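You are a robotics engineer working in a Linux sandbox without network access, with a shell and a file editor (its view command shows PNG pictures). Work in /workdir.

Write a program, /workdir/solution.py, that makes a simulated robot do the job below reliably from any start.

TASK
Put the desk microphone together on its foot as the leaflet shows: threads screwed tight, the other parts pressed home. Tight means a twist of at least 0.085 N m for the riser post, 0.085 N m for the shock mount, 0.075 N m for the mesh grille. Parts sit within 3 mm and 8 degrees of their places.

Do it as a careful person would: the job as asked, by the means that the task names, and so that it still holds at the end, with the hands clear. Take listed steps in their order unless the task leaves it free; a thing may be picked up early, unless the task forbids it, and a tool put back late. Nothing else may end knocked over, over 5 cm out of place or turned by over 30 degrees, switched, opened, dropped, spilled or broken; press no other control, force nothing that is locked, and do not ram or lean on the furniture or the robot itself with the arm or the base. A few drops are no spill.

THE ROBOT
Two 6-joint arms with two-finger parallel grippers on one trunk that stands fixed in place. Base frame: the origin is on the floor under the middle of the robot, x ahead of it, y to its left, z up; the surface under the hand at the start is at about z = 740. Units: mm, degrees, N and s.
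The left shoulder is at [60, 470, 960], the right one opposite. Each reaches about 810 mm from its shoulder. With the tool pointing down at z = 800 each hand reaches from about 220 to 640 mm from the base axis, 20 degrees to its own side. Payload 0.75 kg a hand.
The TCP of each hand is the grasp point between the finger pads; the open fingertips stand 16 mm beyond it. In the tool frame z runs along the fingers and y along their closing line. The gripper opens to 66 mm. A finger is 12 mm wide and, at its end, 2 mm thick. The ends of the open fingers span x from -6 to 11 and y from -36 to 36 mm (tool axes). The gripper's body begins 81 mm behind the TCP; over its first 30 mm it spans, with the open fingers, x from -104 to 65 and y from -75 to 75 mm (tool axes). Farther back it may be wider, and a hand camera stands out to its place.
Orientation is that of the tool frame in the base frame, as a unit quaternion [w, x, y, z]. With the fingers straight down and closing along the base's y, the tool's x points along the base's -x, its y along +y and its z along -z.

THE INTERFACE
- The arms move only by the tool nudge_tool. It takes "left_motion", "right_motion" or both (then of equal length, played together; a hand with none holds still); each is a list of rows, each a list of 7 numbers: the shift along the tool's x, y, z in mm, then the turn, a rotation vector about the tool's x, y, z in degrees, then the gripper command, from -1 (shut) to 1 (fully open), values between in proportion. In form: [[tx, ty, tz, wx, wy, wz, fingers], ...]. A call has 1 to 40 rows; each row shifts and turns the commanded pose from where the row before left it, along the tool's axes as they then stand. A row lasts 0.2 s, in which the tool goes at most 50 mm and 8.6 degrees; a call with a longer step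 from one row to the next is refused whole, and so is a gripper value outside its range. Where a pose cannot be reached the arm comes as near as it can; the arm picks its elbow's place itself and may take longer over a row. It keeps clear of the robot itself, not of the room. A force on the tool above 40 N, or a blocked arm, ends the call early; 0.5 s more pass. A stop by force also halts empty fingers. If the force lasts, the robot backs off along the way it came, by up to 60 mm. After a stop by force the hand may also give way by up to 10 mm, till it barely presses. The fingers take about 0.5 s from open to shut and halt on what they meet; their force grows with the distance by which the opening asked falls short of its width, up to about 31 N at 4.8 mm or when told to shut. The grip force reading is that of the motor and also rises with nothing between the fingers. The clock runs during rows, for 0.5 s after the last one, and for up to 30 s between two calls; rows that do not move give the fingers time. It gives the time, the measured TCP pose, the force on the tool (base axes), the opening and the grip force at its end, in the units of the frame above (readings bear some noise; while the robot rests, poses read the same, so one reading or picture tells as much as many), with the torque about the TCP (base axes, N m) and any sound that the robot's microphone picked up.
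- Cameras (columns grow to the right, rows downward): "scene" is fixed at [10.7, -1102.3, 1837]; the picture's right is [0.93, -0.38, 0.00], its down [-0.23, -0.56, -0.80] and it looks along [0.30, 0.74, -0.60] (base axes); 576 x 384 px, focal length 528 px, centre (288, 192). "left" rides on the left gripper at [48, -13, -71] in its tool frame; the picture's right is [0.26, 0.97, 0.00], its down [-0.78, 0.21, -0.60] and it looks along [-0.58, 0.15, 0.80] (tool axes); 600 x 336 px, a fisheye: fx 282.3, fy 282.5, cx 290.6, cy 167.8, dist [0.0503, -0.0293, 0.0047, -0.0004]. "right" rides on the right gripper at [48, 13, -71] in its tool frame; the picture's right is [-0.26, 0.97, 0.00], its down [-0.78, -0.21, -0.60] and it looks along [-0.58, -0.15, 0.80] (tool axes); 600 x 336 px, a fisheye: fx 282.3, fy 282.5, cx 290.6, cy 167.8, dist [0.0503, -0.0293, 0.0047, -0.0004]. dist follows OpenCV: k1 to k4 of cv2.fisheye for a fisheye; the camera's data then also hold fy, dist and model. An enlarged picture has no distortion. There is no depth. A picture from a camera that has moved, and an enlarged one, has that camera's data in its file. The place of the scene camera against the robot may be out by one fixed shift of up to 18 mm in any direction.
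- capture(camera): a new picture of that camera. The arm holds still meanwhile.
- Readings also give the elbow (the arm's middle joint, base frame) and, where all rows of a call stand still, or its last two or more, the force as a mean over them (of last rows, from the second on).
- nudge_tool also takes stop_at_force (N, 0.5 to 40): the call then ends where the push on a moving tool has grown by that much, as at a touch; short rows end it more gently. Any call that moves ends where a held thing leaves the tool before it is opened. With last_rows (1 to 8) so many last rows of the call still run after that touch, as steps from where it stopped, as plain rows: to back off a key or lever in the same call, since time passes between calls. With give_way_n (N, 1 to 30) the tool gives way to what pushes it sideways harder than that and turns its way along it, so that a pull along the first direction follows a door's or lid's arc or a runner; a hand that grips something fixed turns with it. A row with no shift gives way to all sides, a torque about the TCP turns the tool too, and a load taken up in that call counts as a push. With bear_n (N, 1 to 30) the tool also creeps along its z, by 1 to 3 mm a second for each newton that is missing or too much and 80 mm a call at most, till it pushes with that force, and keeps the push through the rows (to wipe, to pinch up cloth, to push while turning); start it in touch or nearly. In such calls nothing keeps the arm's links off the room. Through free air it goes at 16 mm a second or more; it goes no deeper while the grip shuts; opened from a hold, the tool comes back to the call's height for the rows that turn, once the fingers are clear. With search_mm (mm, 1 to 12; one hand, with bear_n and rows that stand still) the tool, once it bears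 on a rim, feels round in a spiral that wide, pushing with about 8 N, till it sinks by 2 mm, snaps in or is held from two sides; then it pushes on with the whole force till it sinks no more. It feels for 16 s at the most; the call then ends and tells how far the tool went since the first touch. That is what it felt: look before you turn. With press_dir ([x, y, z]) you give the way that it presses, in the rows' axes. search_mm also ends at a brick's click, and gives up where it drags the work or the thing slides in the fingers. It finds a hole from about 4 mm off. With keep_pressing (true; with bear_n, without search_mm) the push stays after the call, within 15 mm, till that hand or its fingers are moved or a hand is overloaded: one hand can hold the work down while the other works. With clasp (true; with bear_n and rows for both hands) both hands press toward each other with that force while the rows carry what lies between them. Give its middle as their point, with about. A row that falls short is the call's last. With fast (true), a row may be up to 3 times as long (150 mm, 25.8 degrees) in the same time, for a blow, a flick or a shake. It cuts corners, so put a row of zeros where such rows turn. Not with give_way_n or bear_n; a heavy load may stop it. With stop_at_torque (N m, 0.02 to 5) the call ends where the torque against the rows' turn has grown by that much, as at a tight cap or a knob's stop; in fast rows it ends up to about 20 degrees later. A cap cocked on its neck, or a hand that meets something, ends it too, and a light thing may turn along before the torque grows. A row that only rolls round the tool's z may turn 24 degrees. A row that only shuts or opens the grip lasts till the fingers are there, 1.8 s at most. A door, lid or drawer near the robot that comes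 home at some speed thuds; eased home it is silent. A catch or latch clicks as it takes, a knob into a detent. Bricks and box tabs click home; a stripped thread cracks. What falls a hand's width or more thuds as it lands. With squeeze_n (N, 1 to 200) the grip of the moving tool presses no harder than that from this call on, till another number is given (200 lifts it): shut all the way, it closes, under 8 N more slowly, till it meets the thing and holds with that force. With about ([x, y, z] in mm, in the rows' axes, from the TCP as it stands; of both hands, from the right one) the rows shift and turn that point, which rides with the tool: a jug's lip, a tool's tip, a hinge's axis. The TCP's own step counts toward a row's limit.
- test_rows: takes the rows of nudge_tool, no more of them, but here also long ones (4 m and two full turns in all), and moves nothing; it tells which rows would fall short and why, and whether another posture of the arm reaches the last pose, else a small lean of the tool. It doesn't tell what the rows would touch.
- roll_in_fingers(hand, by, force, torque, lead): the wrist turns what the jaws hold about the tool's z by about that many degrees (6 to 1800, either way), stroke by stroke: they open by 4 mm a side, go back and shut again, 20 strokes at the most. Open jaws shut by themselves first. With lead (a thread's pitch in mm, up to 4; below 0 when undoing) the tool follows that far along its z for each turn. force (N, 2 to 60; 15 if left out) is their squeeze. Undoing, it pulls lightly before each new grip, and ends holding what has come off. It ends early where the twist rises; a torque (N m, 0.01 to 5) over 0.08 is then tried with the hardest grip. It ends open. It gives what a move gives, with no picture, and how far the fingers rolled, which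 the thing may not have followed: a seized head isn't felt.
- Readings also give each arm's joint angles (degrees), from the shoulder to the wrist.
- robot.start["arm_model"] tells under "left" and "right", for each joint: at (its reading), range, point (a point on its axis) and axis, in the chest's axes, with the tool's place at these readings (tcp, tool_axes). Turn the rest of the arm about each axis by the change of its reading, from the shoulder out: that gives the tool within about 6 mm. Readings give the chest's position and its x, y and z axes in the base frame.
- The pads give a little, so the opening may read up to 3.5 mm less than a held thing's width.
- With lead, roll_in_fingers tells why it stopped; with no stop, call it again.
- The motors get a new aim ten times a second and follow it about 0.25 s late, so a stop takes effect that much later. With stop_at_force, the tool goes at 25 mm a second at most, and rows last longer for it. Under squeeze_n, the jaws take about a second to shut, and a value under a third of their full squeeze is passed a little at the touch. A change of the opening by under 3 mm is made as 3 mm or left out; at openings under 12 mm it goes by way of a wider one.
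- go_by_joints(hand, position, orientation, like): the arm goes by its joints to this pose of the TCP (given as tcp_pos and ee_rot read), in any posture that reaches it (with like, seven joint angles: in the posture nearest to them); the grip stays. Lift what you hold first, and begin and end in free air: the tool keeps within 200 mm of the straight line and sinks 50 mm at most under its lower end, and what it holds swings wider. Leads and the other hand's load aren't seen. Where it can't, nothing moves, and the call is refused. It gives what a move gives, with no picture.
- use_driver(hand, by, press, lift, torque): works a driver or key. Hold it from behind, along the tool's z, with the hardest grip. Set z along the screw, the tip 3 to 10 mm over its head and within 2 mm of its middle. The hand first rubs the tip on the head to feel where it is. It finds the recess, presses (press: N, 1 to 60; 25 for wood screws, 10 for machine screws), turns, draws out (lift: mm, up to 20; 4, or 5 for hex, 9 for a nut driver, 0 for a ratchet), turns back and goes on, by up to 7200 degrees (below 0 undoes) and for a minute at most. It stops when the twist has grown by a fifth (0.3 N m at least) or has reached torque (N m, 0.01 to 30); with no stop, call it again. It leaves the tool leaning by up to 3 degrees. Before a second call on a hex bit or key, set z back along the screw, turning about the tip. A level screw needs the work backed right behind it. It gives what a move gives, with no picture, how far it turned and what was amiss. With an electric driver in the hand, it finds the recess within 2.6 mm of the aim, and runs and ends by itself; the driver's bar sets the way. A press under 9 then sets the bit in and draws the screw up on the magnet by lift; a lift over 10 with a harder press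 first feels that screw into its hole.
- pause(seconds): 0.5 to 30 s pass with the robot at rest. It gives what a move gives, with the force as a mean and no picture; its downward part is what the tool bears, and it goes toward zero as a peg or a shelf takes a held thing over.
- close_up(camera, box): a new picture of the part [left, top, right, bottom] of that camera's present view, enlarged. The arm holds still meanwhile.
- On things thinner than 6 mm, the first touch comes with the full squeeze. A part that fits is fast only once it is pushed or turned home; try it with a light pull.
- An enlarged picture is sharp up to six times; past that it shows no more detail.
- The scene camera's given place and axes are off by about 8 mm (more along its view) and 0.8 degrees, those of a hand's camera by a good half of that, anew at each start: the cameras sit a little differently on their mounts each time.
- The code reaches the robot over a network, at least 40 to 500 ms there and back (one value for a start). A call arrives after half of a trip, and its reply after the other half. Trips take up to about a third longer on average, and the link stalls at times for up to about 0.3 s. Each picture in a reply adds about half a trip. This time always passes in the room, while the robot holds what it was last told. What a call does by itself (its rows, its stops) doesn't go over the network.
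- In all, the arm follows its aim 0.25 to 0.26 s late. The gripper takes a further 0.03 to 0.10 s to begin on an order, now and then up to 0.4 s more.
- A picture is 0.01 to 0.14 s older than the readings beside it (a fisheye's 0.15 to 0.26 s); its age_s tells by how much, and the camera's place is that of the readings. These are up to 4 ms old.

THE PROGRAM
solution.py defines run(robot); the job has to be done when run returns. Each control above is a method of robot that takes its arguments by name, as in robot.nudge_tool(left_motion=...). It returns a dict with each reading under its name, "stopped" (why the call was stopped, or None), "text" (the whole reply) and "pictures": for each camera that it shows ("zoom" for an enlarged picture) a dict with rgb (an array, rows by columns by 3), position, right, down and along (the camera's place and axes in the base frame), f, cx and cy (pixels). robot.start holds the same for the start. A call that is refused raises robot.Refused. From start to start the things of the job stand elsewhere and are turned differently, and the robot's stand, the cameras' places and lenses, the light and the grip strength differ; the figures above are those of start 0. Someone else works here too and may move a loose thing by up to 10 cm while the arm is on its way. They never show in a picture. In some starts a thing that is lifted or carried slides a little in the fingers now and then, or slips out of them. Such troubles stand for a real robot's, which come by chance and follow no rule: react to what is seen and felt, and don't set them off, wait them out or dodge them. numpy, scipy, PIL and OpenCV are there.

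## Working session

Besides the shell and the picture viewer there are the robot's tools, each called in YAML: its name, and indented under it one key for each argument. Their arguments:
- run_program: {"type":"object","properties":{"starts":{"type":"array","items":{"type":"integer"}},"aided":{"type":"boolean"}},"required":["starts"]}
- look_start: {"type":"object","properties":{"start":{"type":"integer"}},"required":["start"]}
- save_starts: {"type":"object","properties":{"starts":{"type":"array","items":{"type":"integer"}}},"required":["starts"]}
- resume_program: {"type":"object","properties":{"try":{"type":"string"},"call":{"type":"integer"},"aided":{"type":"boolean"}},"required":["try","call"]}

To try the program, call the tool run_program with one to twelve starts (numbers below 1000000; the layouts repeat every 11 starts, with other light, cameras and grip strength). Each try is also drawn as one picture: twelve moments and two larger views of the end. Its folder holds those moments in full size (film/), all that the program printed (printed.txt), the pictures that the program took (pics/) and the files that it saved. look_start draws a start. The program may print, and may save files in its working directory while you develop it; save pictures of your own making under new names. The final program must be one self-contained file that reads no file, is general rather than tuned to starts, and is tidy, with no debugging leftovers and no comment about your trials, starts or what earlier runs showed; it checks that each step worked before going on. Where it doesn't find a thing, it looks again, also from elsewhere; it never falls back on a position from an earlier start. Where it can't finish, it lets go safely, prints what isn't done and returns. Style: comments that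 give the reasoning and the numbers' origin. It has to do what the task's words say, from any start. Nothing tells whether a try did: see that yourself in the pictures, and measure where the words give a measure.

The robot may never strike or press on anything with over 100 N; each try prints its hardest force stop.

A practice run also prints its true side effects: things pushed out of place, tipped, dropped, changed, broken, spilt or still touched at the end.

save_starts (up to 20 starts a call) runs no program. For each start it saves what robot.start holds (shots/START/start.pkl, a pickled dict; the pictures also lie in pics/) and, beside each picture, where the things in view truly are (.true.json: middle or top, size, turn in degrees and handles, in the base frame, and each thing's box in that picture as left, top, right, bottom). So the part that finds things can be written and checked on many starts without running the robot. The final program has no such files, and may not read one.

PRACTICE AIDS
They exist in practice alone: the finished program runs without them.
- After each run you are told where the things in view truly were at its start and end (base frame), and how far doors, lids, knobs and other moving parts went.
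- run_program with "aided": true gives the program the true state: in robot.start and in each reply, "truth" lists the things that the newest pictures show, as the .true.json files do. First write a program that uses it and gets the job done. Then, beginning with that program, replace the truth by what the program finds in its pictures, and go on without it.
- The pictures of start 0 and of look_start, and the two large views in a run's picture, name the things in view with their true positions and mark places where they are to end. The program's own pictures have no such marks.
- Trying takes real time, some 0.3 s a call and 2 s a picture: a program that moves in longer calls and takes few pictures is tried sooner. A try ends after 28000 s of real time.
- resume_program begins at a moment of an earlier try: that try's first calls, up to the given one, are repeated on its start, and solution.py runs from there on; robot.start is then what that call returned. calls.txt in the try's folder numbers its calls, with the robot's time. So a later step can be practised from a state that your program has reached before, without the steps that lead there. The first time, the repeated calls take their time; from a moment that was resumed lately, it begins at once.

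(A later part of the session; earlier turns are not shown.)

```bash
cd /workdir && cat src/e_fit.py src/f_parts.py src/g_search.py
```

```text
def find_edges(view, pixels, across, reach, scale):
    """Edges in the picture across the expected lines: their offsets in pixels, and how clear they
    are from 0 to 1. Reach is in mm, scale in pixels per mm."""
    step = max(0.8, reach * scale / 12)
    offsets = step * np.arange(-14, 15)
    along = across[:, ::-1] * [1, -1]
    spread = max(1.5, 0.6 * scale) * np.linspace(-1.5, 1.5, 4)      # evens out grain and the mesh's holes
    places = pixels[:, None, None] + offsets[:, None, None] * across[:, None, None] + spread[:, None] * along[:, None, None]
    colours = cv2.remap(view.blurred(step), places.reshape(len(pixels), -1, 2).astype(np.float32), None,
                        cv2.INTER_LINEAR, borderMode=cv2.BORDER_REPLICATE).reshape(places.shape[:-1] + (3,)).mean(2)
    change = colours[:, 2:] - colours[:, :-2]
    # Shadows change only the brightness, so a change of hue counts three times as much.
    grey = change.mean(-1, keepdims=True)
    strength = np.sqrt(grey[..., 0] ** 2 + 9 * ((change - grey) ** 2).mean(-1))
    before, here, after = strength[:, :-2], strength[:, 1:-1], strength[:, 2:]
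    exact = offsets[2:-2] + step * np.clip((before - after) / (2 * (before + after - 2 * here) - 1e-9), -0.5, 0.5)
    return exact, (here >= before) * (here > after) * here ** 2 / (here ** 2 + 0.12 ** 2)


def match_lines(shape, pose, view, reach):
    """Pairs the shape's lines with edges in a view. Returns the points, the direction in which each
    is measured, its miss in mm, and how well an edge supports it."""
    eye = view.pose[0]
    points, along = shape.outline((eye - pose[0]) @ pose[1])
    points, along = points @ pose[1].T + pose[0], along @ pose[1].T
    pixels = view.project(points)
    free = view.free(pixels)
    points, along, pixels = points[free], along[free], pixels[free]
    if len(points) < 8:
        return np.zeros((0, 3)), np.zeros((0, 3)), np.zeros(0), np.zeros(0)
    across = unit(view.project(points + along) - pixels)[:, ::-1] * [1, -1]
    way = unit(np.cross(along, points - eye))
    scales = ((view.project(points + way) - pixels) * across).sum(-1)
    scale = np.median(np.abs(scales))
    offsets, clear = find_edges(view, pixels, across, reach, scale)
    weights = clear * np.exp(-0.5 * (offsets / max(0.4 * reach * scale, 0.9)) ** 2)
    miss = (weights ** 2 * offsets).sum(1) / ((weights ** 2).sum(1) + 1e-9) / scales
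    return points, way, miss, weights.max(1)


def fit_pose(shape, pose, views, doubt, axes=np.eye(3), reaches=(6, 4, 3, 2, 1.5, 1, 1)):
    """Moves a shape till its lines lie on the edges in the views. Doubt is how far the first pose may
    be out, in mm along and degrees about some axes. Returns the pose and the share of its lines that
    edges support."""
    axes = np.kron(np.eye(2), axes)
    prior = axes / np.square(doubt) @ axes.T
    total = np.zeros(6)
    support = np.zeros(0)
    for reach in reaches:
        middle = pose[0] + pose[1] @ shape.middle
        A, b, support = prior.copy(), -prior @ total, np.zeros(0)
        for view in views:
            points, way, miss, weight = match_lines(shape, pose, view, reach)
            J = np.hstack([way, np.radians(np.cross(points - middle, way))])
            # Errors along a line go together, so a view counts as some 20 measurements. Each is
            # as good as 1/600 of the camera's distance, or as a third of the reach.
            error = np.hypot(norm(middle - view.pose[0]) / 600, reach / 3)
            w = weight * 20 / max(len(points), 60) / error ** 2
            A, b, support = A + J.T @ (J * w[:, None]), b + J.T @ (w * miss), np.r_[support, weight]
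        change = np.linalg.solve(A, b)
        total += change
        R = turn(change[3:]) @ pose[1]
        pose = middle + change[:3] - R @ shape.middle, R
    return pose, support.mean() if len(support) else 0.0
# Brightness, warmth and greenness of a colour in logs. They are taken against the board's colour
# in the same camera, which cancels the light and the camera's cast.
TO_TONES = np.array([[1 / 3, 1 / 3, 1 / 3], [1, 0, -1], [-0.5, 1, -0.5]], np.float32).T
# Their mean and spread for each material, measured in pictures under a dozen different lights.
TONES = {"black": ((-1.3, -0.18, -0.04), (0.5, 0.09, 0.03)), "steel": ((-0.35, -0.12, -0.02), (0.27, 0.08, 0.02)),
         "satin": ((-0.35, 0.3, 0.06), (0.25, 0.11, 0.025)), "gold": ((-0.65, 1.0, 0.33), (0.25, 0.3, 0.1)),
         "white": ((-0.15, -0.03, 0), (0.22, 0.08, 0.02)), "orange": ((-0.55, 0.9, 0.07), (0.25, 0.26, 0.08))}
# The same for the board and the table, in the light and in the shade.
BACKDROP = [((0, 0, 0), (0.08, 0.02, 0.012)), ((-0.25, 0.03, 0.005), (0.2, 0.035, 0.015)),
            ((-0.07, 0.18, 0.03), (0.09, 0.04, 0.012)), ((-0.3, 0.2, 0.035), (0.2, 0.05, 0.015))]

# The parts, measured in close pictures of them from several sides.
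STUD = [(4.75, 0, 0, "steel"), (4.75, 10, 0, "steel"), (4, 10.2, 0, "steel"), (4, 12, 1, "steel"), (0, 12, 0, "")]


def stud(height):
    return [(r, height + h, *rest) for r, h, *rest in STUD]


DISC = 65, 12                      # the foot's radius and thickness
SHAPES = {
    "foot": Shape(
        Lathe((0, 0, 0, "black"), (64, 0, 0, "black"), (65, 1, 0, "black"), (65, 10, 0, "black"), (64.3, 11.3, 0, "black"),
              (62.5, 12, 0, "black"), (0, 12, 0, "")),
        Lathe((0, 11, 0, "black"), (12, 11, 0, "black"), (12, 16, 1, "black"), *stud(16)),
        Box((-10.2, 43.2, 12), (10.2, 56.8, 32), "black"), Box((-6.2, 47.4, 30.7), (6.2, 52.6, 30.8), "black"), step=4),
    "riser": Shape(
        Lathe((0, 12, 0, "black"), (4.9, 12, 0, "black"), (4.9, 0, 1, "steel"), (10, 0, 1, "steel"), (10, 13, 1, "steel"),
              (10, 40, 1, "steel"), *stud(40)), step=2),
    "mount": Shape(
        Lathe((0, 12, 0, "black"), (4.9, 12, 0, "black"), (4.9, 0, 0, "black"), (12, 0, 1, "black"), (12, 14, 0, "black"),
              (22, 14, 1, "black"), (22, 20, 0, "black"), (25, 26, 0, "black"), (29, 26, 1, "black"), (29, 38, 1, "black"), (26, 38, 1, "black"),
              (26, 27, 0, "black"), (22, 27, 0, "black"), (22, 32, 1, "black"), (19.3, 32, 1, "black"), (19.3, 18, 1, "black"), (0, 18, 0, ""))),
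    "body": Shape(
        Lathe((0, 0, 0, "satin"), (17, 0, 1, "satin"), (19, 2, 0, "satin"), (19, 58, 1, "black"), (19, 62, 1, "black"), (16.3, 62, 0, "gold"),
              (16.3, 70, 1, "gold"), (5.7, 70, 1, "black"), (5.7, 60, 0, "black"), (0, 60, 0, ""))),
    "capsule": Shape(
        Lathe((0, 0, 0, "gold"), (5.3, 0, 1, "gold"), (5.3, 10, 0, "white"), (12, 10, 0, "white"), (13, 11, 0, "white"), (13, 27, 0, "white"), (12, 28, 0, "white"),
              (11, 28, 1, "gold"), (11, 31, 1, "gold"), (0, 31, 0, "")), step=2),
    "grille": Shape(
        Lathe((0, 45, 0, "black"), (17, 35, 0, "black"), (17, 0, 1, "steel"), (20, 0, 1, "steel"), (19.8, 10, 1, "steel"), (19.7, 36, 0, "steel"),
              (18.4, 41.8, 0, "steel"), (14.3, 47.6, 0, "steel"), (7.4, 50.7, 0, "steel"), (0, 52, 0, ""))),
    "foam": Shape(
        Lathe((0, 50, 0, "orange"), (19, 40, 0, "orange"), (19, 0, 1, "orange"), (26, 0, 0, "orange"), (27, 2, 0, "orange"), (27, 38, 0, "orange"), (25, 47, 0, "orange"),
              (19, 55, 0, "orange"), (10, 59, 0, "orange"), (0, 60, 0, ""))),
    "filter": Shape(
        Box((-6, -2.3, 0), (6, 2.3, 18), "steel"), Box((-7.4, -6.3, 19), (7.4, 6.3, 53.5), "black", False),
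        Lathe((0, 50, 0, "black"), (3.5, 50, 0, "black"), (3.5, 121, 0, "black"), (0, 121, 0, "")),
        Lathe((0, -2, 0, "black"), (33, -2, 0, "black"), (33, -4, 1, "black"), (38, -4, 1, "black"), (38, 4, 1, "black"), (33, 4, 1, "black"),
              (33, 2, 0, "black"), (0, 2, 0, ""), place=(158 * UP, frame(Y, UP))), step=4),
}
TELLING = {"foot": ["black"], "foam": ["orange"], "filter": ["black"], "mount": ["black"], "body": ["satin", "gold"],
           "capsule": ["gold"], "grille": ["steel"], "riser": ["steel"]}      # large parts first: they may hide or mimic small ones

# How the parts go on, in the leaflet's order: where each comes to sit in the foot's frame, and how
# far above that it first meets what takes it. Measured on the parts and on the finished microphone.
Joint = collections.namedtuple("Joint", "seat entry")
JOINTS = {"riser": Joint(18 * UP, 10), "mount": Joint(58 * UP, 11), "body": Joint(74.5 * UP, 14),
          "capsule": Joint(135.5 * UP, 10), "grille": Joint(137.3 * UP, 8), "foam": Joint(137.3 * UP, 45),
          "filter": Joint(np.array([0, 50, 13.5]), 18.5)}
# The threads go three turns of 1.6 mm. They are turned with a squeeze (N) under which the pads slip at
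# about 0.2 N m: twice what is asked, and no more, whatever the torque reading says.
PITCH = 1.6
THREADS = {"riser": 200, "mount": 11, "grille": 15}


def stack_of(names):
    """The foot with these round parts on it, as one shape."""
    pieces = [copy.copy(SHAPES[name].pieces[0]) for name in names]
    for piece, name in zip(pieces, names):
        piece.place = JOINTS[name].seat, np.eye(3)
    return Shape(*SHAPES["foot"].pieces, *pieces)
# ---------------------------------------------------------------------------------------------
# Searching pictures for a part whose place is unknown, or known only roughly
# ---------------------------------------------------------------------------------------------

FARTHEST = BOARD_HALF[0] + 10      # behind the board stands the leaflet, whose drawings mimic the parts
SPREADS = (3.0, 1.3)               # mm by which edges are smeared for the rough and the fine search


def board_tone(views, board):
    grid = board[0] + np.array([[x, y, 0] for x in range(-120, 121, 8) for y in range(-240, 241, 8)]) @ board[1].T
    pixels = [(view, view.project(grid)) for view in views]
    return np.median(np.vstack([view.sample(view.log, at[view.free(at)]) for view, at in pixels]), 0) @ TO_TONES


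class Clues:
    """A view at half its size, as how much each pixel looks like each material and like an edge."""

    def __init__(self, view):
        self.view = view
        tones = view.log @ TO_TONES - view.arm.tone.astype(np.float32)
        small = cv2.pyrDown(tones)
        odds = lambda mean, spread: np.exp(-0.5 * (((small - np.float32(mean)) / np.float32(spread)) ** 2).sum(-1)) / np.prod(spread)
        other = 3 + 2 * sum(odds(*tone) for tone in BACKDROP)      # 3: the odds of any odd colour
        self.colour = np.stack([1 - other / (other + odds(*tone)) for tone in TONES.values()], -1).astype(np.float16)

        def slope(blur):
            """The gradient with its angle doubled, so that both signs of an edge are the same."""
            smooth = cv2.GaussianBlur(tones * np.float32([1, 1.2, 1.4]), (0, 0), blur)
            squared = ((cv2.Sobel(smooth, -1, 1, 0) + 1j * cv2.Sobel(smooth, -1, 0, 1)) ** 2).sum(-1) / 64
            return squared, np.sqrt(np.abs(squared))

        squared, fine = slope(1.2)
        sharp = np.maximum(fine - 1.2 * slope(3.5)[1], 0) ** 2      # a shadow's rim is as steep at both blurs
        edge = squared / (fine ** 2 + 1e-9) * sharp / (sharp + 0.012 ** 2)
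        edge = cv2.pyrDown(np.dstack([edge.real, edge.imag]))
        scale = view.f / 2 / max(view.distance, 120)
        self.edges = [np.clip(cv2.GaussianBlur(edge, (0, 0), s * scale) * np.hypot(1, 1.4 * s * scale), -1, 1).astype(np.float16)
                      for s in SPREADS]
        self.usable = view.hidden[::2, ::2] == 0
        self.usable[[0, -1]] = self.usable[:, [0, -1]] = False

    def telling(self, name):
        """How much each pixel has one of a part's telling colours."""
        return self.colour[..., [material in TELLING[name] for material in TONES]].max(-1).astype(np.float32)

    def free_of(self, bench, name):
        """The pixels that tell of a part: what other parts cover, or hide, speaks neither for it nor against it."""
        return self.usable & ~bench.covered(self.view, but=name)[::2, ::2]

    def index(self, pixels):
        u, v = np.moveaxis(np.clip(pixels / 2 + 0.5, 0, np.array(self.usable.shape[::-1]) - 1).astype(np.int32), -1, 0)
        return v, u


def likeness(shape, middles, axes, clues, usable, level):
    """How well many poses of a shape, given by its middle and axes, explain the views: the share
    of its lines that lie on edges plus the share of its surface that has its colour."""
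    sums, weights = np.zeros((2, len(middles))), np.full((2, len(middles)), 0.3)      # little seen, little believed
    for clue, free in zip(clues, usable):
        view = clue.view
        sight = view.pose[0] - middles
        near = np.flatnonzero(view.shows(view.project(middles), -20) & (norm(sight) < 480))
        if not len(near):
            continue
        R, points, materials = shape.aspects(axes[near], unit(sight[near]))
        pixels = view.project(points @ R.transpose(0, 2, 1) + middles[near, None])
        lines, ends, faces = np.split(pixels, 3, 1)
        along = (ends - lines) @ [1, 1j]
        along = along ** 2 / (np.abs(along) ** 2 + 1e-9)
        lines, faces = clue.index(lines), clue.index(faces)
        edge = clue.edges[level][lines]
        found = -edge[..., 0] * along.real - edge[..., 1] * along.imag, clue.colour[(*faces, materials)]
        closeness = np.minimum(1, 250 / norm(sight[near])) ** 2
        for k, seen in enumerate((free[lines], free[faces])):
            sums[k, near] += closeness * (found[k] * seen).mean(1)
            weights[k, near] += closeness * seen.mean(1)
    return (sums / weights).T @ [1, 0.6]


def resting_axes(name):
    """The ways a part may come to rest on a flat top."""
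    tilts = {"foot": (0,), "filter": (90,), "mount": (0, 57, 180)}.get(name, (0, 90, 180))
    return np.array([about_z(yaw) @ turn([tilt, 0, 0]) for tilt in tilts
                     for yaw in (range(0, 360, 15) if tilt % 180 or name == "foot" else [0])])


def search(bench, name, views, near=None, within=0.0):
    """The likeliest poses of a part, anywhere or within some distance of a point, each with its score; the best first."""
    shape = bench.shapes[name]
    clues = [view.clues for view in views]
    usable = [clue.free_of(bench, name) for clue in clues]
    pitch = 4 if 0 < within < 30 else 6
    spots = np.array([[x, y, 0.0] for x in range(200, 760, pitch) for y in range(-460, 461, pitch)])
    spots = spots[(bench.on_board(spots)[:, 0] < FARTHEST) & (True if near is None else norm((spots - near)[:, :2]) < within)]
    spots[:, 2] = bench.bed(spots, name)
    # Only places that show one of the part's telling colours are worth trying.
    votes, counts = np.zeros(len(spots)), np.full(len(spots), 0.5)
    for clue, free in zip(clues, usable):
        at = clue.index(clue.view.project(spots + 15 * UP))
        seen = free[at] & (norm(spots - clue.view.pose[0]) < 480)
        votes += seen * cv2.blur(clue.telling(name), (7, 7))[at]
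        counts += seen
    promise = votes / counts
    spots = spots[np.argsort(-promise)[:700 if name in ("foot", "filter") else 350]]
    axes = resting_axes(name)
    hull = shape.hull - shape.middle
    middles = (spots[:, None] - (axes[:, 2] @ hull.T).min(1)[:, None] * UP).reshape(-1, 3)
    axes = np.tile(axes, (len(spots), 1, 1))
    scores = np.concatenate([likeness(shape, middles[i:i + 2000], axes[i:i + 2000], clues, usable, 0)
                             for i in range(0, len(axes), 2000)] or [[]])
    chance = np.random.default_rng(0)

    def shaken(middle, R):
        """Shakes a pose into place, which also finds a part that leans on an edge."""
        for size in np.geomspace(4, 0.6, 9):
            steps = chance.normal(size=(2, 90, 3)) * size * (np.arange(90) > 0)[:, None]
            tried = middle + steps[0], Rotation.from_rotvec(1.4 * steps[1] / shape.radius).as_matrix() @ R
            points = tried[0][:, None] + hull @ tried[1].transpose(0, 2, 1)
            gap = (points[..., 2] - bench.bed(points, name)).min(1)
            afloat = np.maximum(0, gap - (12 if name == "filter" else 2))      # the filter has its rests
            astray = afloat + np.maximum(0, -2 - gap) + np.maximum(0, bench.on_board(tried[0])[:, 0] - FARTHEST)
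            score = likeness(shape, *tried, clues, usable, int(size < 1.8)) - 0.02 * astray
            middle, R = (each[score.argmax()] for each in tried)
        return score.max(), middle, R

    found = []
    for _ in range(min(8, len(scores))):
        best = scores.argmax()
        found.append(shaken(middles[best], axes[best]))
        scores[(norm(middles - middles[best]) < 12) & (norm(axes - axes[best]).max(1) < 0.7)] = -1
    return [((middle - R @ shape.middle, R), score) for score, middle, R in sorted(found, key=lambda item: -item[0])]


def measure(bench, name, views):
    """The exact pose of a part in close views of where it should be, its score, and its edges' support."""
    shape = bench.shapes[name]
    found = search(bench, name, views, bench.middle(name), 20)
    if not found:
        return None, 0.0, 0.0
    best, score = found[0]
    if name == "foot":
        pose, _ = fit_pose(shape, best, views, (5, 5, 3, 5, 5, 1))
        pose, support = fit_pose(shape, find_socket(shape, pose, views), views, (2, 2, 2, 2, 2, 2))
        return pose, score, support
    # A part looks much the same end for end, or slid along itself, so it is also tried so.
    guesses, lines = [], []
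    for (p, R), other in found:
        if other > score - 0.15 and all(abs(R[:, 2] @ line) < 0.94 for line in lines):
            lines.append(R[:, 2])
            for flip, slid in itertools.product((0, 180), (0, -6, 6, -12, 12)):
                axes = R @ about_y(flip)
                guesses.append((p + R @ (shape.middle + slid * UP) - axes @ shape.middle, axes))
    clues = [view.clues for view in views]
    usable = [clue.free_of(bench, name) for clue in clues]
    # What shows the part's colour close round it should lie within its outline.
    coloured = []
    for clue, free in zip(clues, usable):
        near = np.zeros(free.shape, np.uint8)
        centre = clue.view.project(best[0] + best[1] @ shape.middle) / 2
        cv2.circle(near, centre.astype(int), int((shape.radius + 12) * clue.view.f / 2 / clue.view.distance), 1, -1)
        coloured.append(clue.telling(name) * free * near)

    def merit(fit):
        (p, R), support = fit
        within = sum((colour * clue.view.cover(shape.lumps, (p, R))[::2, ::2]).sum() for clue, colour in zip(clues, coloured))
        like = likeness(shape, (p + R @ shape.middle)[None], R[None], clues, usable, 1)[0]
        DBG.append((support, like, within / (sum(colour.sum() for colour in coloured) + 1), (p, R)))  #D
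        return support + 0.8 * like + within / (sum(colour.sum() for colour in coloured) + 1)

    DBG.clear()  #D
    pose, support = max((fit_pose(shape, guess, views, (5, 5, 3, 5, 5, 8)) for guess in guesses), key=merit)
    return pose, score, support


DBG = []  #D
def find_socket(shape, pose, views):
    """Turns the foot's pose about its axis till two marks match: the socket's dark slot, and the
    maker's name in white across from it. The socket itself is black on black, and hardly shows."""
    row = lambda half, ys, z: np.array([[x, y, z] for y in ys for x in np.linspace(-half, half, 9)])
    name, slot = row(13, (-45, -43, -41), 12), row(4.5, (49, 50, 51), 31)
    marks = [(1, name, row(13, (-52, -53, -54), 12), row(13, (-32, -33, -34), 12)),
             (-1, slot, row(8, (44, 44.5, 45), 32), row(8, (55, 55.5, 56), 32))]
    turns = np.array([about_z(yaw) for yaw in range(0, 360, 2)])
    stem = Shape(*(piece for piece in shape.pieces if isinstance(piece, Lathe)))
    scores = np.zeros(len(turns))
    for view, (sign, *patches) in itertools.product(views, marks):
        points = np.einsum("tij,pnj->ptni", turns, np.array(patches))
        pixels = view.project(points @ pose[1].T + pose[0])
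        shows = view.free(pixels) & stem.seen(points.reshape(-1, 3), (view.pose[0] - pose[0]) @ pose[1]).reshape(pixels.shape[:-1])
        tones = sign * view.sample(view.blurred(2).mean(-1), pixels)
        contrast = ((tones[0] - tones[1:].max(0)) * shows.all(0)).mean(-1)
        scores += np.clip(contrast, -0.1, 0.6)
    return pose[0], pose[1] @ turns[scores.argmax()]
```

```bash
cd /workdir && cat src/h_plan.py src/i_eyes.py
```

```text
# ---------------------------------------------------------------------------------------------
# Room to move, and grasps
# ---------------------------------------------------------------------------------------------

# The hand behind the fingers as balls (x, y, z, radius) in the tool frame, from side views of it:
# the rail, the wrist, and the block on its back. The camera's ball is added for each hand.
HAND_BALLS = np.array([(x, y, -94, 15) for x in (-12, 16) for y in range(-62, 63, 31)]
                      + [(0, 0, -130, 36), (0, 0, -165, 36), (0, 0, -200, 38), (-50, 0, -118, 20), (-88, 0, -116, 33)], float)
# What stands on the board, in its frame: two pegs and a ring, and the pop filter's two rests.
FIXTURES = [Box((x - a, y - b, 0), (x + a, y + b, h), "wood")
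            for x, y, a, b, h in [(-55, 112, 4, 4, 8), (-40, 185, 4, 4, 8), (25, 105, 10, 10, 13), (78, -57, 12, 10, 10), (78, -185, 12, 10, 13)]]
# The robot's platform ends at x = 175 and z = 835; the robot guards it by its uncorrected readings.
PLATFORM = Box((-400, -900, 0), (190, 900, 848), "black")
LEAFLET = BOARD_HALF[0] + 45       # it leans back from about this far behind the board's middle
PAD = np.array([3.0, 0, 0])        # the pads' middle line lies beside the TCP
APPROACH = 60.0                    # how far back along the tool a grasp or a release begins and ends

# Threads need the hand straight above them, which it can be only within 600 mm of its shoulder.
# So the foot is slid to this place, where both hands can be; no loose part may lie near it.
HOME = np.array([300.0, 0, TABLE_Z])
ELBOW_ROOM = 105.0

# Where each part is held: the point on it, its width there, the fingers' opening on the way, and
# the sides from which they may come. The first one is the hold in which the part is fitted.
Hold = collections.namedtuple("Hold", "point width opening sides")
ROUND = range(0, 360, 10)
HOLDS = {"foot": [Hold([0, 50, 24], 20.4, 36, (90, 270)), Hold([0, 50, 24], 13.6, 30, (0, 180))],
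         "riser": [Hold(27 * UP, 20, 36, ROUND)],
         "mount": [Hold(32 * UP, 58, OPEN, ROUND)],
         "body": [Hold(45 * UP, 38, 54, ROUND)] + [Hold(h * UP, 38, 48, ROUND) for h in (35, 50, 20)],
         "capsule": [Hold(20 * UP, 26, 42, ROUND)],
         "grille": [Hold(25 * UP, 40, 56, ROUND), Hold(25 * UP, 40, 50, ROUND)],
         "foam": [Hold(32 * UP, 54, OPEN, ROUND)],
         "filter": [Hold(38 * UP, 14.8, 30, (90, 270))] + [Hold(h * UP, 7, 20, ROUND) for h in (100, 75)]}
Plan = collections.namedtuple("Plan", "cost arm pose q hold")


class Bench:
    """What stands where, and how much room that leaves."""

    def __init__(self, board):
        self.board = board
        self.shapes, self.poses = dict(SHAPES), {}

    def on_board(self, points):
        return (points - self.board[0]) @ self.board[1]

    def ground(self, points):
        return np.where(np.all(np.abs(self.on_board(points)[..., :2]) < BOARD_HALF, -1), BOARD_Z, TABLE_Z)

    def middle(self, name):
        return self.poses[name][0] + self.poses[name][1] @ self.shapes[name].middle

    def bed(self, points, name):
        """The height of what a part would lie on at some points: one that fell may be on the foot."""
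        if name == "foot" or "foot" not in self.poses:
            return self.ground(points)
        p = self.poses["foot"][0]
        return np.where(norm((points - p)[..., :2]) < DISC[0], p[2] + DISC[1], self.ground(points))

    def covered(self, view, but, nearer_than=np.inf):
        """The pixels of a view that the other parts take up. The foot's flat disc counts only against black parts."""
        mask = np.zeros_like(view.hidden)
        for name, pose in self.poses.items():
            if name != but and norm(self.middle(name) - view.pose[0]) < nearer_than:
                mask |= view.cover(self.shapes[name].lumps[name == "foot" and "black" not in TELLING[but]:], pose)
        return cv2.dilate(mask, np.ones((7, 7))) > 0

    def clutter(self, points, but=()):
        """How far points are from the nearest thing other than the table and the board."""
        local = self.on_board(points)
        found = [PLATFORM.distance(points), np.maximum(LEAFLET - local[:, 0], points[:, 2] - 1020)]
        found += [fixture.distance(local) for fixture in FIXTURES]
        for name, (p, R) in self.poses.items():
            if name not in but and norm(points - self.middle(name)).min() < self.shapes[name].radius + 130:
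                found.append(self.shapes[name].distance((points - p) @ R))
        return np.min(found, 0)

    def room(self, arm, q, opening, held=None, but=()):
        """The least gap round the fingers and what they hold, and round the rest of the arm, which is
        modelled more coarsely and has to keep 6 mm more."""
        (p, R), joints, _ = arm.chain(q)
        small = np.reshape(fingers(opening), (-1, 3))
        if held:
            small = np.vstack([small, SHAPES[held[0]].hull @ held[1][1].T + held[1][0]])
        balls = np.vstack([HAND_BALLS, [54, 15 * arm.sign, -79, 14]])
        points = np.vstack([np.vstack([small, balls[:, :3]]) @ R.T + p, spaced(joints[2], joints[3], 50)])
        radii = np.r_[np.zeros(len(small)), balls[:, 3] + 6, np.full(6, 46.0)]
        return (np.minimum(self.clutter(points, but), points[:, 2] - self.ground(points)) - radii).min()

    def route(self, arm, goal):
        """Postures that lead to a goal with 25 mm of room (failing that, 12), or near its ends as much
        as they have. Where the direct way is blocked, the arm is raised, or first drawn back as well."""
        room = functools.cache(lambda q: self.room(arm, np.array(q), max(arm.width, arm.opening), arm.held))

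        @functools.cache
        def free(a, b, wanted):
            least = min(room(a) - 2, room(b) - 2, wanted)
            return least > min(room(tuple(arm.q)), room(tuple(goal)), wanted) - 4 and all(
                room(tuple(q)) > least for q in np.linspace(a, b, 25)[1:-1])

        def ways_out(q):
            drawn = arm.posture(backed(arm.forward(q), 70))
            for first in [[q]] + ([] if drawn is None else [[q, drawn]]):
                for lift in (0, 10, 22, 40):
                    yield lift + 30 * len(first), first + [first[-1] - lift * np.eye(6)[1]] * (lift > 0)

        ways = sorted(itertools.product(ways_out(arm.q), ways_out(goal)), key=lambda way: way[0][0] + way[1][0])
        for wanted, ((_, out), (_, back)) in itertools.product((25, 12), ways):
            stops = [tuple(q) for q in out + back[::-1]]
            if all(free(a, b, wanted) for a, b in zip(stops, stops[1:])):
                return stops
        raise Trouble(f"there is no free way for the {arm.side} arm")

    def travel(self, arm, goal):
        """Follows the route at up to 30 mm and 7 degrees a row, slower at both ends."""
        stops = self.route(arm, goal)
        fine = np.vstack([np.linspace(a, b, 20) for a, b in zip(stops, stops[1:])])
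        poses = [arm.forward(q) for q in fine]
        steps = [max(norm(b[0] - a[0]) / 30, norm(turn_of(a[1].T @ b[1])) / 7) for a, b in zip(poses, poses[1:])]
        way = np.r_[0, np.maximum(steps, np.abs(np.diff(fine, axis=0)).max(1) / 9).cumsum()]
        speeds = np.r_[0.3, 0.6, np.ones(int(way[-1])), 0.6, 0.3]
        marks = speeds.cumsum() / speeds.sum() * way[-1]
        arm.follow(np.stack([np.interp(marks, way, joint) for joint in fine.T], 1), rest=2)

    def in_the_way(self, point, radius):
        """Whether a thing there crowds the foot at its home, or blocks its way to it."""
        apart = norm((np.linspace(self.poses["foot"][0], HOME, 30) - point)[:, :2])
        return apart[-1] < ELBOW_ROOM + radius or apart.argmin() > 0 and apart.min() < SHAPES["foot"].radius + radius + 10


def awkwardness(q):
    """A cost of a posture: a stretched elbow and a straight or twisted wrist make it less exact."""
    return max(0, 40 - q[2]) / 12 + max(0, 30 - q[4]) / 8 + (q[3] / 90) ** 2 + (q[5] / 170) ** 4 + (q[5] / 200) ** 2


def backed(pose, by):
    """The pose drawn back along its own z."""
    return shifted(pose, -by * pose[1][:, 2])


def hold_pose(point, slant, side, flip, depth):
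    """The tool's pose in a part's frame. The tool comes slanted from the part's top toward one of
    its sides; the point lies between the pads at a depth beyond the TCP."""
    R = about_z(side) @ about_y(slant) @ TOOL_DOWN @ about_z(180 * flip)
    return point - R @ (PAD + depth * UP), R


def grasps(bench, arms, name, slants, holds, chance):
    """Ways to take a part where it lies, the best first. Chance shuffles ways that are about as good."""
    found = []
    for arm, (rank, hold), slant, flip in itertools.product(arms, enumerate(holds), slants, (0, 1)):
        for side in hold.sides:
            pose = compose(bench.poses[name], hold_pose(hold.point, slant, side, flip, 12))
            q = arm.posture(pose, spare=8) if pose[1][2, 2] < -0.45 else None
            if q is not None:
                # A closing line that isn't level makes one finger touch first and roll the part.
                cost = awkwardness(q) + 6 * abs(pose[1][2, 1]) + 2 * (1 + pose[1][2, 2]) + rank + chance()
                found.append((cost, arm, hold, slant, side, flip))
    # Where nothing else will do, a fingertip may just brush the table.
    for least, (cost, arm, hold, *angles) in itertools.product((0.5, -1.5), sorted(found, key=lambda item: item[0])):
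        for depth in (4, 6, 8, 10, 12):
            pose = compose(bench.poses[name], hold_pose(hold.point, *angles, depth))
            q = arm.posture(pose, spare=8)
            if q is None or bench.room(arm, q, hold.opening) < least:
                continue
            back, up = (arm.line(end, step=12, start=q) for end in (backed(pose, APPROACH), shifted(pose, 40 * UP)))
            if back and up and all(bench.room(arm, other, hold.opening) > least for other in back):
                yield Plan(cost, arm, pose, q, hold)
                break


def free_spots(bench, arm, name, chance):
    """Flat places on the board or the table with room round them, the best for this arm first."""
    spots = np.array([[x, y, 0.0] for x in range(260, 560, 15) for y in range(-330, 331, 15)])
    spots[:, 2] = bench.ground(spots)
    to_edge = np.abs(Box([*-BOARD_HALF, -999], [*BOARD_HALF, 999], "").distance(bench.on_board(spots)))
    room = bench.clutter(spots + 8 * UP, but=[name])
    reach = norm((spots - arm.shoulder)[:, :2])
    cost = np.abs(reach - 420) / 100 + np.maximum(0, 130 - room) / 25 + np.maximum(0, 330 - spots[:, 0]) / 40
    cost += [chance() for _ in spots]
    found = []
    for i in np.argsort(cost):
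        if (room[i] > 50 and to_edge[i] > 35 and abs(reach[i] - 410) < 130 and not bench.in_the_way(spots[i], 55)
                and all(norm(spots[i] - other) > 55 for other in found)):
            found.append(spots[i])
    return found[:5]


def standing(spots):
    return [(rank / 2, (spot, about_z(yaw))) for rank, spot in enumerate(spots) for yaw in range(0, 360, 10)]


def lying(bench, arm, name, held, spots):
    """Poses of a held part on its side, the better the easier it then is to take it so that it can be
    stood up: slanted from its top, with the block on the hand's back toward that top."""
    shape, point = SHAPES[name], HOLDS[name][0].point
    below = held[1][2] * ([1, 1, 0] if shape.round else Y)      # the tool as upright as may be; the hoop flat
    flat = frame(X, UP) @ frame(UP, -below).T
    low = ((shape.hull - point) @ flat.T)[:, 2].min()
    found = []
    for (rank, spot), yaw in itertools.product(enumerate(spots), range(0, 360, 15)):
        R = about_z(yaw) @ flat
        pose = spot - low * UP - R @ point, R
        q = arm.posture((spot - low * UP, about_z(yaw) @ about_y(33) @ TOOL_DOWN), spare=20)
        points = shape.hull @ R.T + pose[0]
        if q is not None and np.all(bench.ground(points) == spot[2]) and bench.clutter(points, but=[name]).min() > 20:
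            # Fingers on the filter's thin stem reach below it; it is then let go a little above the table.
            found += [(rank / 2 + awkwardness(q) + gap, shifted(pose, gap * UP)) for gap in ((0,) if shape.round else (0, 4, 8, 12))]
    return found


def placings(bench, arm, name, held, hold, poses):
    """Ways to put a held part into one of some poses, each with a cost of its own; the best first."""
    found = []
    for cost, pose in poses:
        pose = compose(pose, inverse(held))
        q = arm.posture(pose, spare=8)
        if q is not None:
            found.append(Plan(cost + awkwardness(q), arm, pose, q, hold))
    for plan in sorted(found, key=lambda plan: plan.cost):
        if bench.room(arm, plan.q, hold.opening, but=[name]) > 0.5:
            paths = [arm.line(end, start=plan.q) for end in (shifted(plan.pose, 40 * UP), backed(plan.pose, APPROACH))]
            if all(paths) and all(bench.room(arm, q, hold.opening, but=[name]) > 0.5 for q in paths[0] + paths[1]):
                yield plan


def slides(bench, plan, spin):
    """Joint paths that slide the foot toward its home in a grasp while turning it by all or some of
    a spin, as far as the arm can follow; each with how much of the work it gets done."""
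    p, R = start = bench.poses["foot"]
    grip = compose(inverse(start), plan.pose)
    lean = turn_of(swing(R[:, 2], UP))
    rim = around(SHAPES["foot"].radius, 0, np.linspace(0, 2 * np.pi, 36))
    for degrees in (spin, spin / 2, 0):
        work = norm(HOME - p) / 12 + abs(degrees) / 5      # in rows of 12 mm or 5 degrees
        poses = []
        for k in np.arange(1, int(work) + 3) / (int(work) + 2):
            at = p + k * (HOME - p)
            at[2] = TABLE_Z + (BOARD_Z - TABLE_Z) * np.sqrt(np.mean(bench.ground(at + rim) == BOARD_Z))      # over the edge
            poses.append(compose((at, about_z(k * degrees) @ turn(min(1, 3 * k) * lean) @ R), grip))
        path = plan.arm.along(poses, plan.q)
        while path and not plan.arm.line(backed(plan.arm.forward(path[-1]), APPROACH), start=path[-1]):
            path.pop()
        if path:
            yield work * len(path) / len(poses), path


def viewpoints(bench, arm, at, distance, slope, chance):
    """Postures from which the hand's camera sees a point, with the way it looks; the best first.
    Slope is how far from straight down it should look."""
    sight = arm.mount[1] @ unit([0, -0.3, 1])      # toward the picture's top, clear of the fingers
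    found = []
    for tilt, side, roll in itertools.product((15, 35, 50, 62), range(0, 360, 20), (-60, 0, 60)):
        look = about_z(side) @ about_y(tilt) @ -UP
        R = about_z(bearing(at - arm.shoulder) + roll) @ TOOL_DOWN
        R = swing(R @ sight, look) @ R
        q = arm.posture((at - look * distance - R @ arm.mount[0], R), spare=8)
        if q is not None:
            found.append((awkwardness(q) + abs(tilt - slope) / 25 + np.abs(q - arm.q).max() / 150 + chance(), q, look))
    for _, q, look in sorted(found, key=lambda item: item[0]):
        if bench.room(arm, q, arm.width, arm.held) > 20:
            yield q, look
# ---------------------------------------------------------------------------------------------
# Looking
# ---------------------------------------------------------------------------------------------

LIKE_ENOUGH = 0.6                  # a part scores 0.73 and more in a search where it is
SUPPORTED = 0.27                   # edges support 0.31 and more of a right fit, 0.25 at most of a wrong one
# Spots on the board's plane (y toward the arm's own side) whose views cover the table within reach.
OVERVIEW = [(-200, 280), (-200, 70), (-60, 70), (60, 70), (50, 280), (-70, 300)]


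class Eyes:
    """Finds the parts with the hands' cameras. One arm works at a time; the other stays parked."""

    def __init__(self, robot):
        self.robot = robot
        self.arms = [Arm(robot, "left"), Arm(robot, "right")]
        self.bench = None
        self.dice = np.random.default_rng(0)
        self.setbacks = 0

    def chance(self):
        """A random cost, so that what has failed is not tried in just the same way again."""
        return self.dice.random() * min(self.setbacks, 3) / 2

    def use(self, arm):
        if arm is not self.arm:
            self.bench.travel(self.arm, PARKED)
            self.arm = arm

    def nearest_arm(self, point):
        return min(self.arms, key=lambda arm: norm(point - arm.shoulder))

    def set_up(self):
        """Finds the board, calibrates both arms on it, and finds all parts."""
        picture = self.robot.start["pictures"]["scene"]
        board = find_board(View(picture, camera_pose(picture)))
        for arm in self.arms:
            arm.jump(PARKED)
        if board is None:
            picture = self.robot.capture(camera="scene")["pictures"]["scene"]
            board = find_board(View(picture, camera_pose(picture)))
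        if board is None:
            raise Trouble("the board is not to be seen")
        boards, taken = zip(*(self.calibrated(arm, board) for arm in self.arms))
        self.bench = Bench(join_arms(self.arms, boards))
        for arm, views in zip(self.arms, taken):
            for view in views:
                view.pose = compose(arm.forward(view.reading + arm.offset), arm.mount)
            arm.tone = board_tone(views, self.bench.board)
        say("board", self.bench.board[0], [(a.offset, a.shift) for a in self.arms])  #D
        views = self.overview() + taken[0] + taken[1]
        for name in TELLING:
            self.bench.poses[name], score = search(self.bench, name, views)
            say("found", name, round(score, 2), self.bench.middle(name), self.bench.poses[name][1][:, 2], truth(self, name))  #D

    def calibrated(self, arm, board):
        """Takes pictures of the grid till seven of them agree on the arm's errors."""
        views, found = [], board
        for aside in (0, 25, -25):
            for q in list(survey_postures(arm, shifted(found, aside * Y))):
                arm.jump(q)
                arm.wait()
                views.append(arm.look())
            arm.jump(PARKED)
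            found, agreeing = calibrate(arm, views, found)
            say("calibrated", arm.side, len(views), agreeing)  #D
            if agreeing >= 7:
                return found, views
        raise Trouble(f"the {arm.side} arm can't be calibrated on the board")

    def overview(self):
        views = []
        for arm in sorted(self.arms, key=lambda arm: arm is not self.arm):
            self.use(arm)
            for x, y in OVERVIEW:
                at = self.bench.board[0] + self.bench.board[1] @ [x, -arm.sign * y, 0]
                views += self.views(None, at, 320, 220, count=1)
        return views

    def look(self, name, at, radius):
        """A picture of a part, in which what may hide it is marked."""
        arm = self.arm
        view = arm.look(at, radius)
        view.distance = norm(at - view.pose[0])
        if name == "grille":
            view.merge_holes()
        if name:
            view.hidden |= self.bench.covered(view, but=name, nearer_than=view.distance - 20)
        if arm.held and arm.held[0] != name:
            view.hidden |= cv2.dilate(view.cover(SHAPES[arm.held[0]].lumps, compose(arm.pose, arm.held[1])), np.ones((25, 25)))
        return view

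    def views(self, name, at, distance, radius, count=2, slope=32):
        """Pictures of a place from directions that differ by 45 degrees or, failing that, by 20."""
        views, looks = [], []
        for apart in (45, 20):
            for q, look in viewpoints(self.bench, self.arm, at, distance, slope, self.chance):
                if all(angle_between(look, other) > apart for other in looks):
                    self.bench.travel(self.arm, q)
                    looks.append(look)
                    views.append(self.look(name, at, radius))
                    if len(views) == count:
                        return views
        return views

    def study(self, name):
        """Measures a thing on the table from close by. If it has gone, it is looked for round that
        place, and then everywhere."""
        bench = self.bench
        shape = bench.shapes[name]
        for within in (0, 160, np.inf):
            self.use(self.nearest_arm(bench.middle(name)))
            if within:
                views = self.views(None, bench.middle(name), 300, 220, count=3) if within < np.inf else self.overview()
                pose, score = search(bench, name, views, bench.middle(name), within)
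                say("  searched", name, within, round(score, 2), pose and pose[0], truth(self, name))  #D
                if pose is None:
                    continue
                bench.poses[name] = pose
                self.use(self.nearest_arm(bench.middle(name)))
            views = self.views(name, bench.middle(name), 135 + shape.radius, shape.radius + 25)
            pose, score = search(bench, name, views, bench.middle(name), 20)
            if score > LIKE_ENOUGH:
                pose, support = fit_pose(shape, pose, views, doubt=(5, 5, 3, 5, 5, 8))
                say("study", name, len(views), round(score, 2), round(support, 2), pose[0], pose[1][:, 2], round(bearing(pose[1][:, 1])), truth(self, name))  #D
                if support > SUPPORTED:
                    bench.poses[name] = pose
                    return
            say("  not there", name, round(score, 2), truth(self, name))  #D
        raise Trouble(f"the {name} is not to be found")

    def confirm(self, name, views, doubt=(4, 4, 1.5, 1, 1, 3)):
        """Fits a thing anew where it was last seen."""
        old = self.bench.middle(name)
        pose, support = fit_pose(self.bench.shapes[name], self.bench.poses[name], views, doubt)
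        say("  confirm", name, round(support, 2), pose[0] + pose[1] @ self.bench.shapes[name].middle - old, pose[1][:, 2])  #D
        if support < SUPPORTED:
            raise Trouble(f"the {name} is not where it was")
        self.bench.poses[name] = pose

    def look_in_hand(self, point):
        """Measures how the held part lies in the fingers. The pads fix it across them; along them it
        may have slid, or swung about their closing line."""
        arm = self.arm
        name, (p, R) = arm.held
        shape, middle = SHAPES[name], p + R @ point
        view = self.look(name, arm.pose[0] + arm.pose[1] @ (p + R @ point * 0.7), min(shape.radius + 10, 50))
        fits = []
        for x, z, swung in [(0, 0, 0), (5, 0, 0), (-5, 0, 0), (0, 6, 0), (0, 0, 12), (0, 0, -12)]:
            axes = about_y(swung) @ R
            guess = compose(arm.pose, (middle + [x, 0, z] - axes @ point, axes))
            pose, support = fit_pose(shape, guess, [view], (3, 0.7, 3, 1.5, 7, 1.5), arm.pose[1], (4, 3, 2, 1.5, 1, 1))
            fits.append((support + (0 if fits else 0.03), compose(inverse(arm.pose), pose)))
        support, held = max(fits, key=lambda fit: fit[0])
        say("  in hand", name, [round(float(f[0]), 2) for f in fits], held[0] + held[1] @ point, held[1][:, 2], "was", middle, R[:, 2], arm.width)  #D
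        if support < SUPPORTED:
            raise Trouble(f"the {name} doesn't lie in the fingers as it should")
        arm.held = name, held
```

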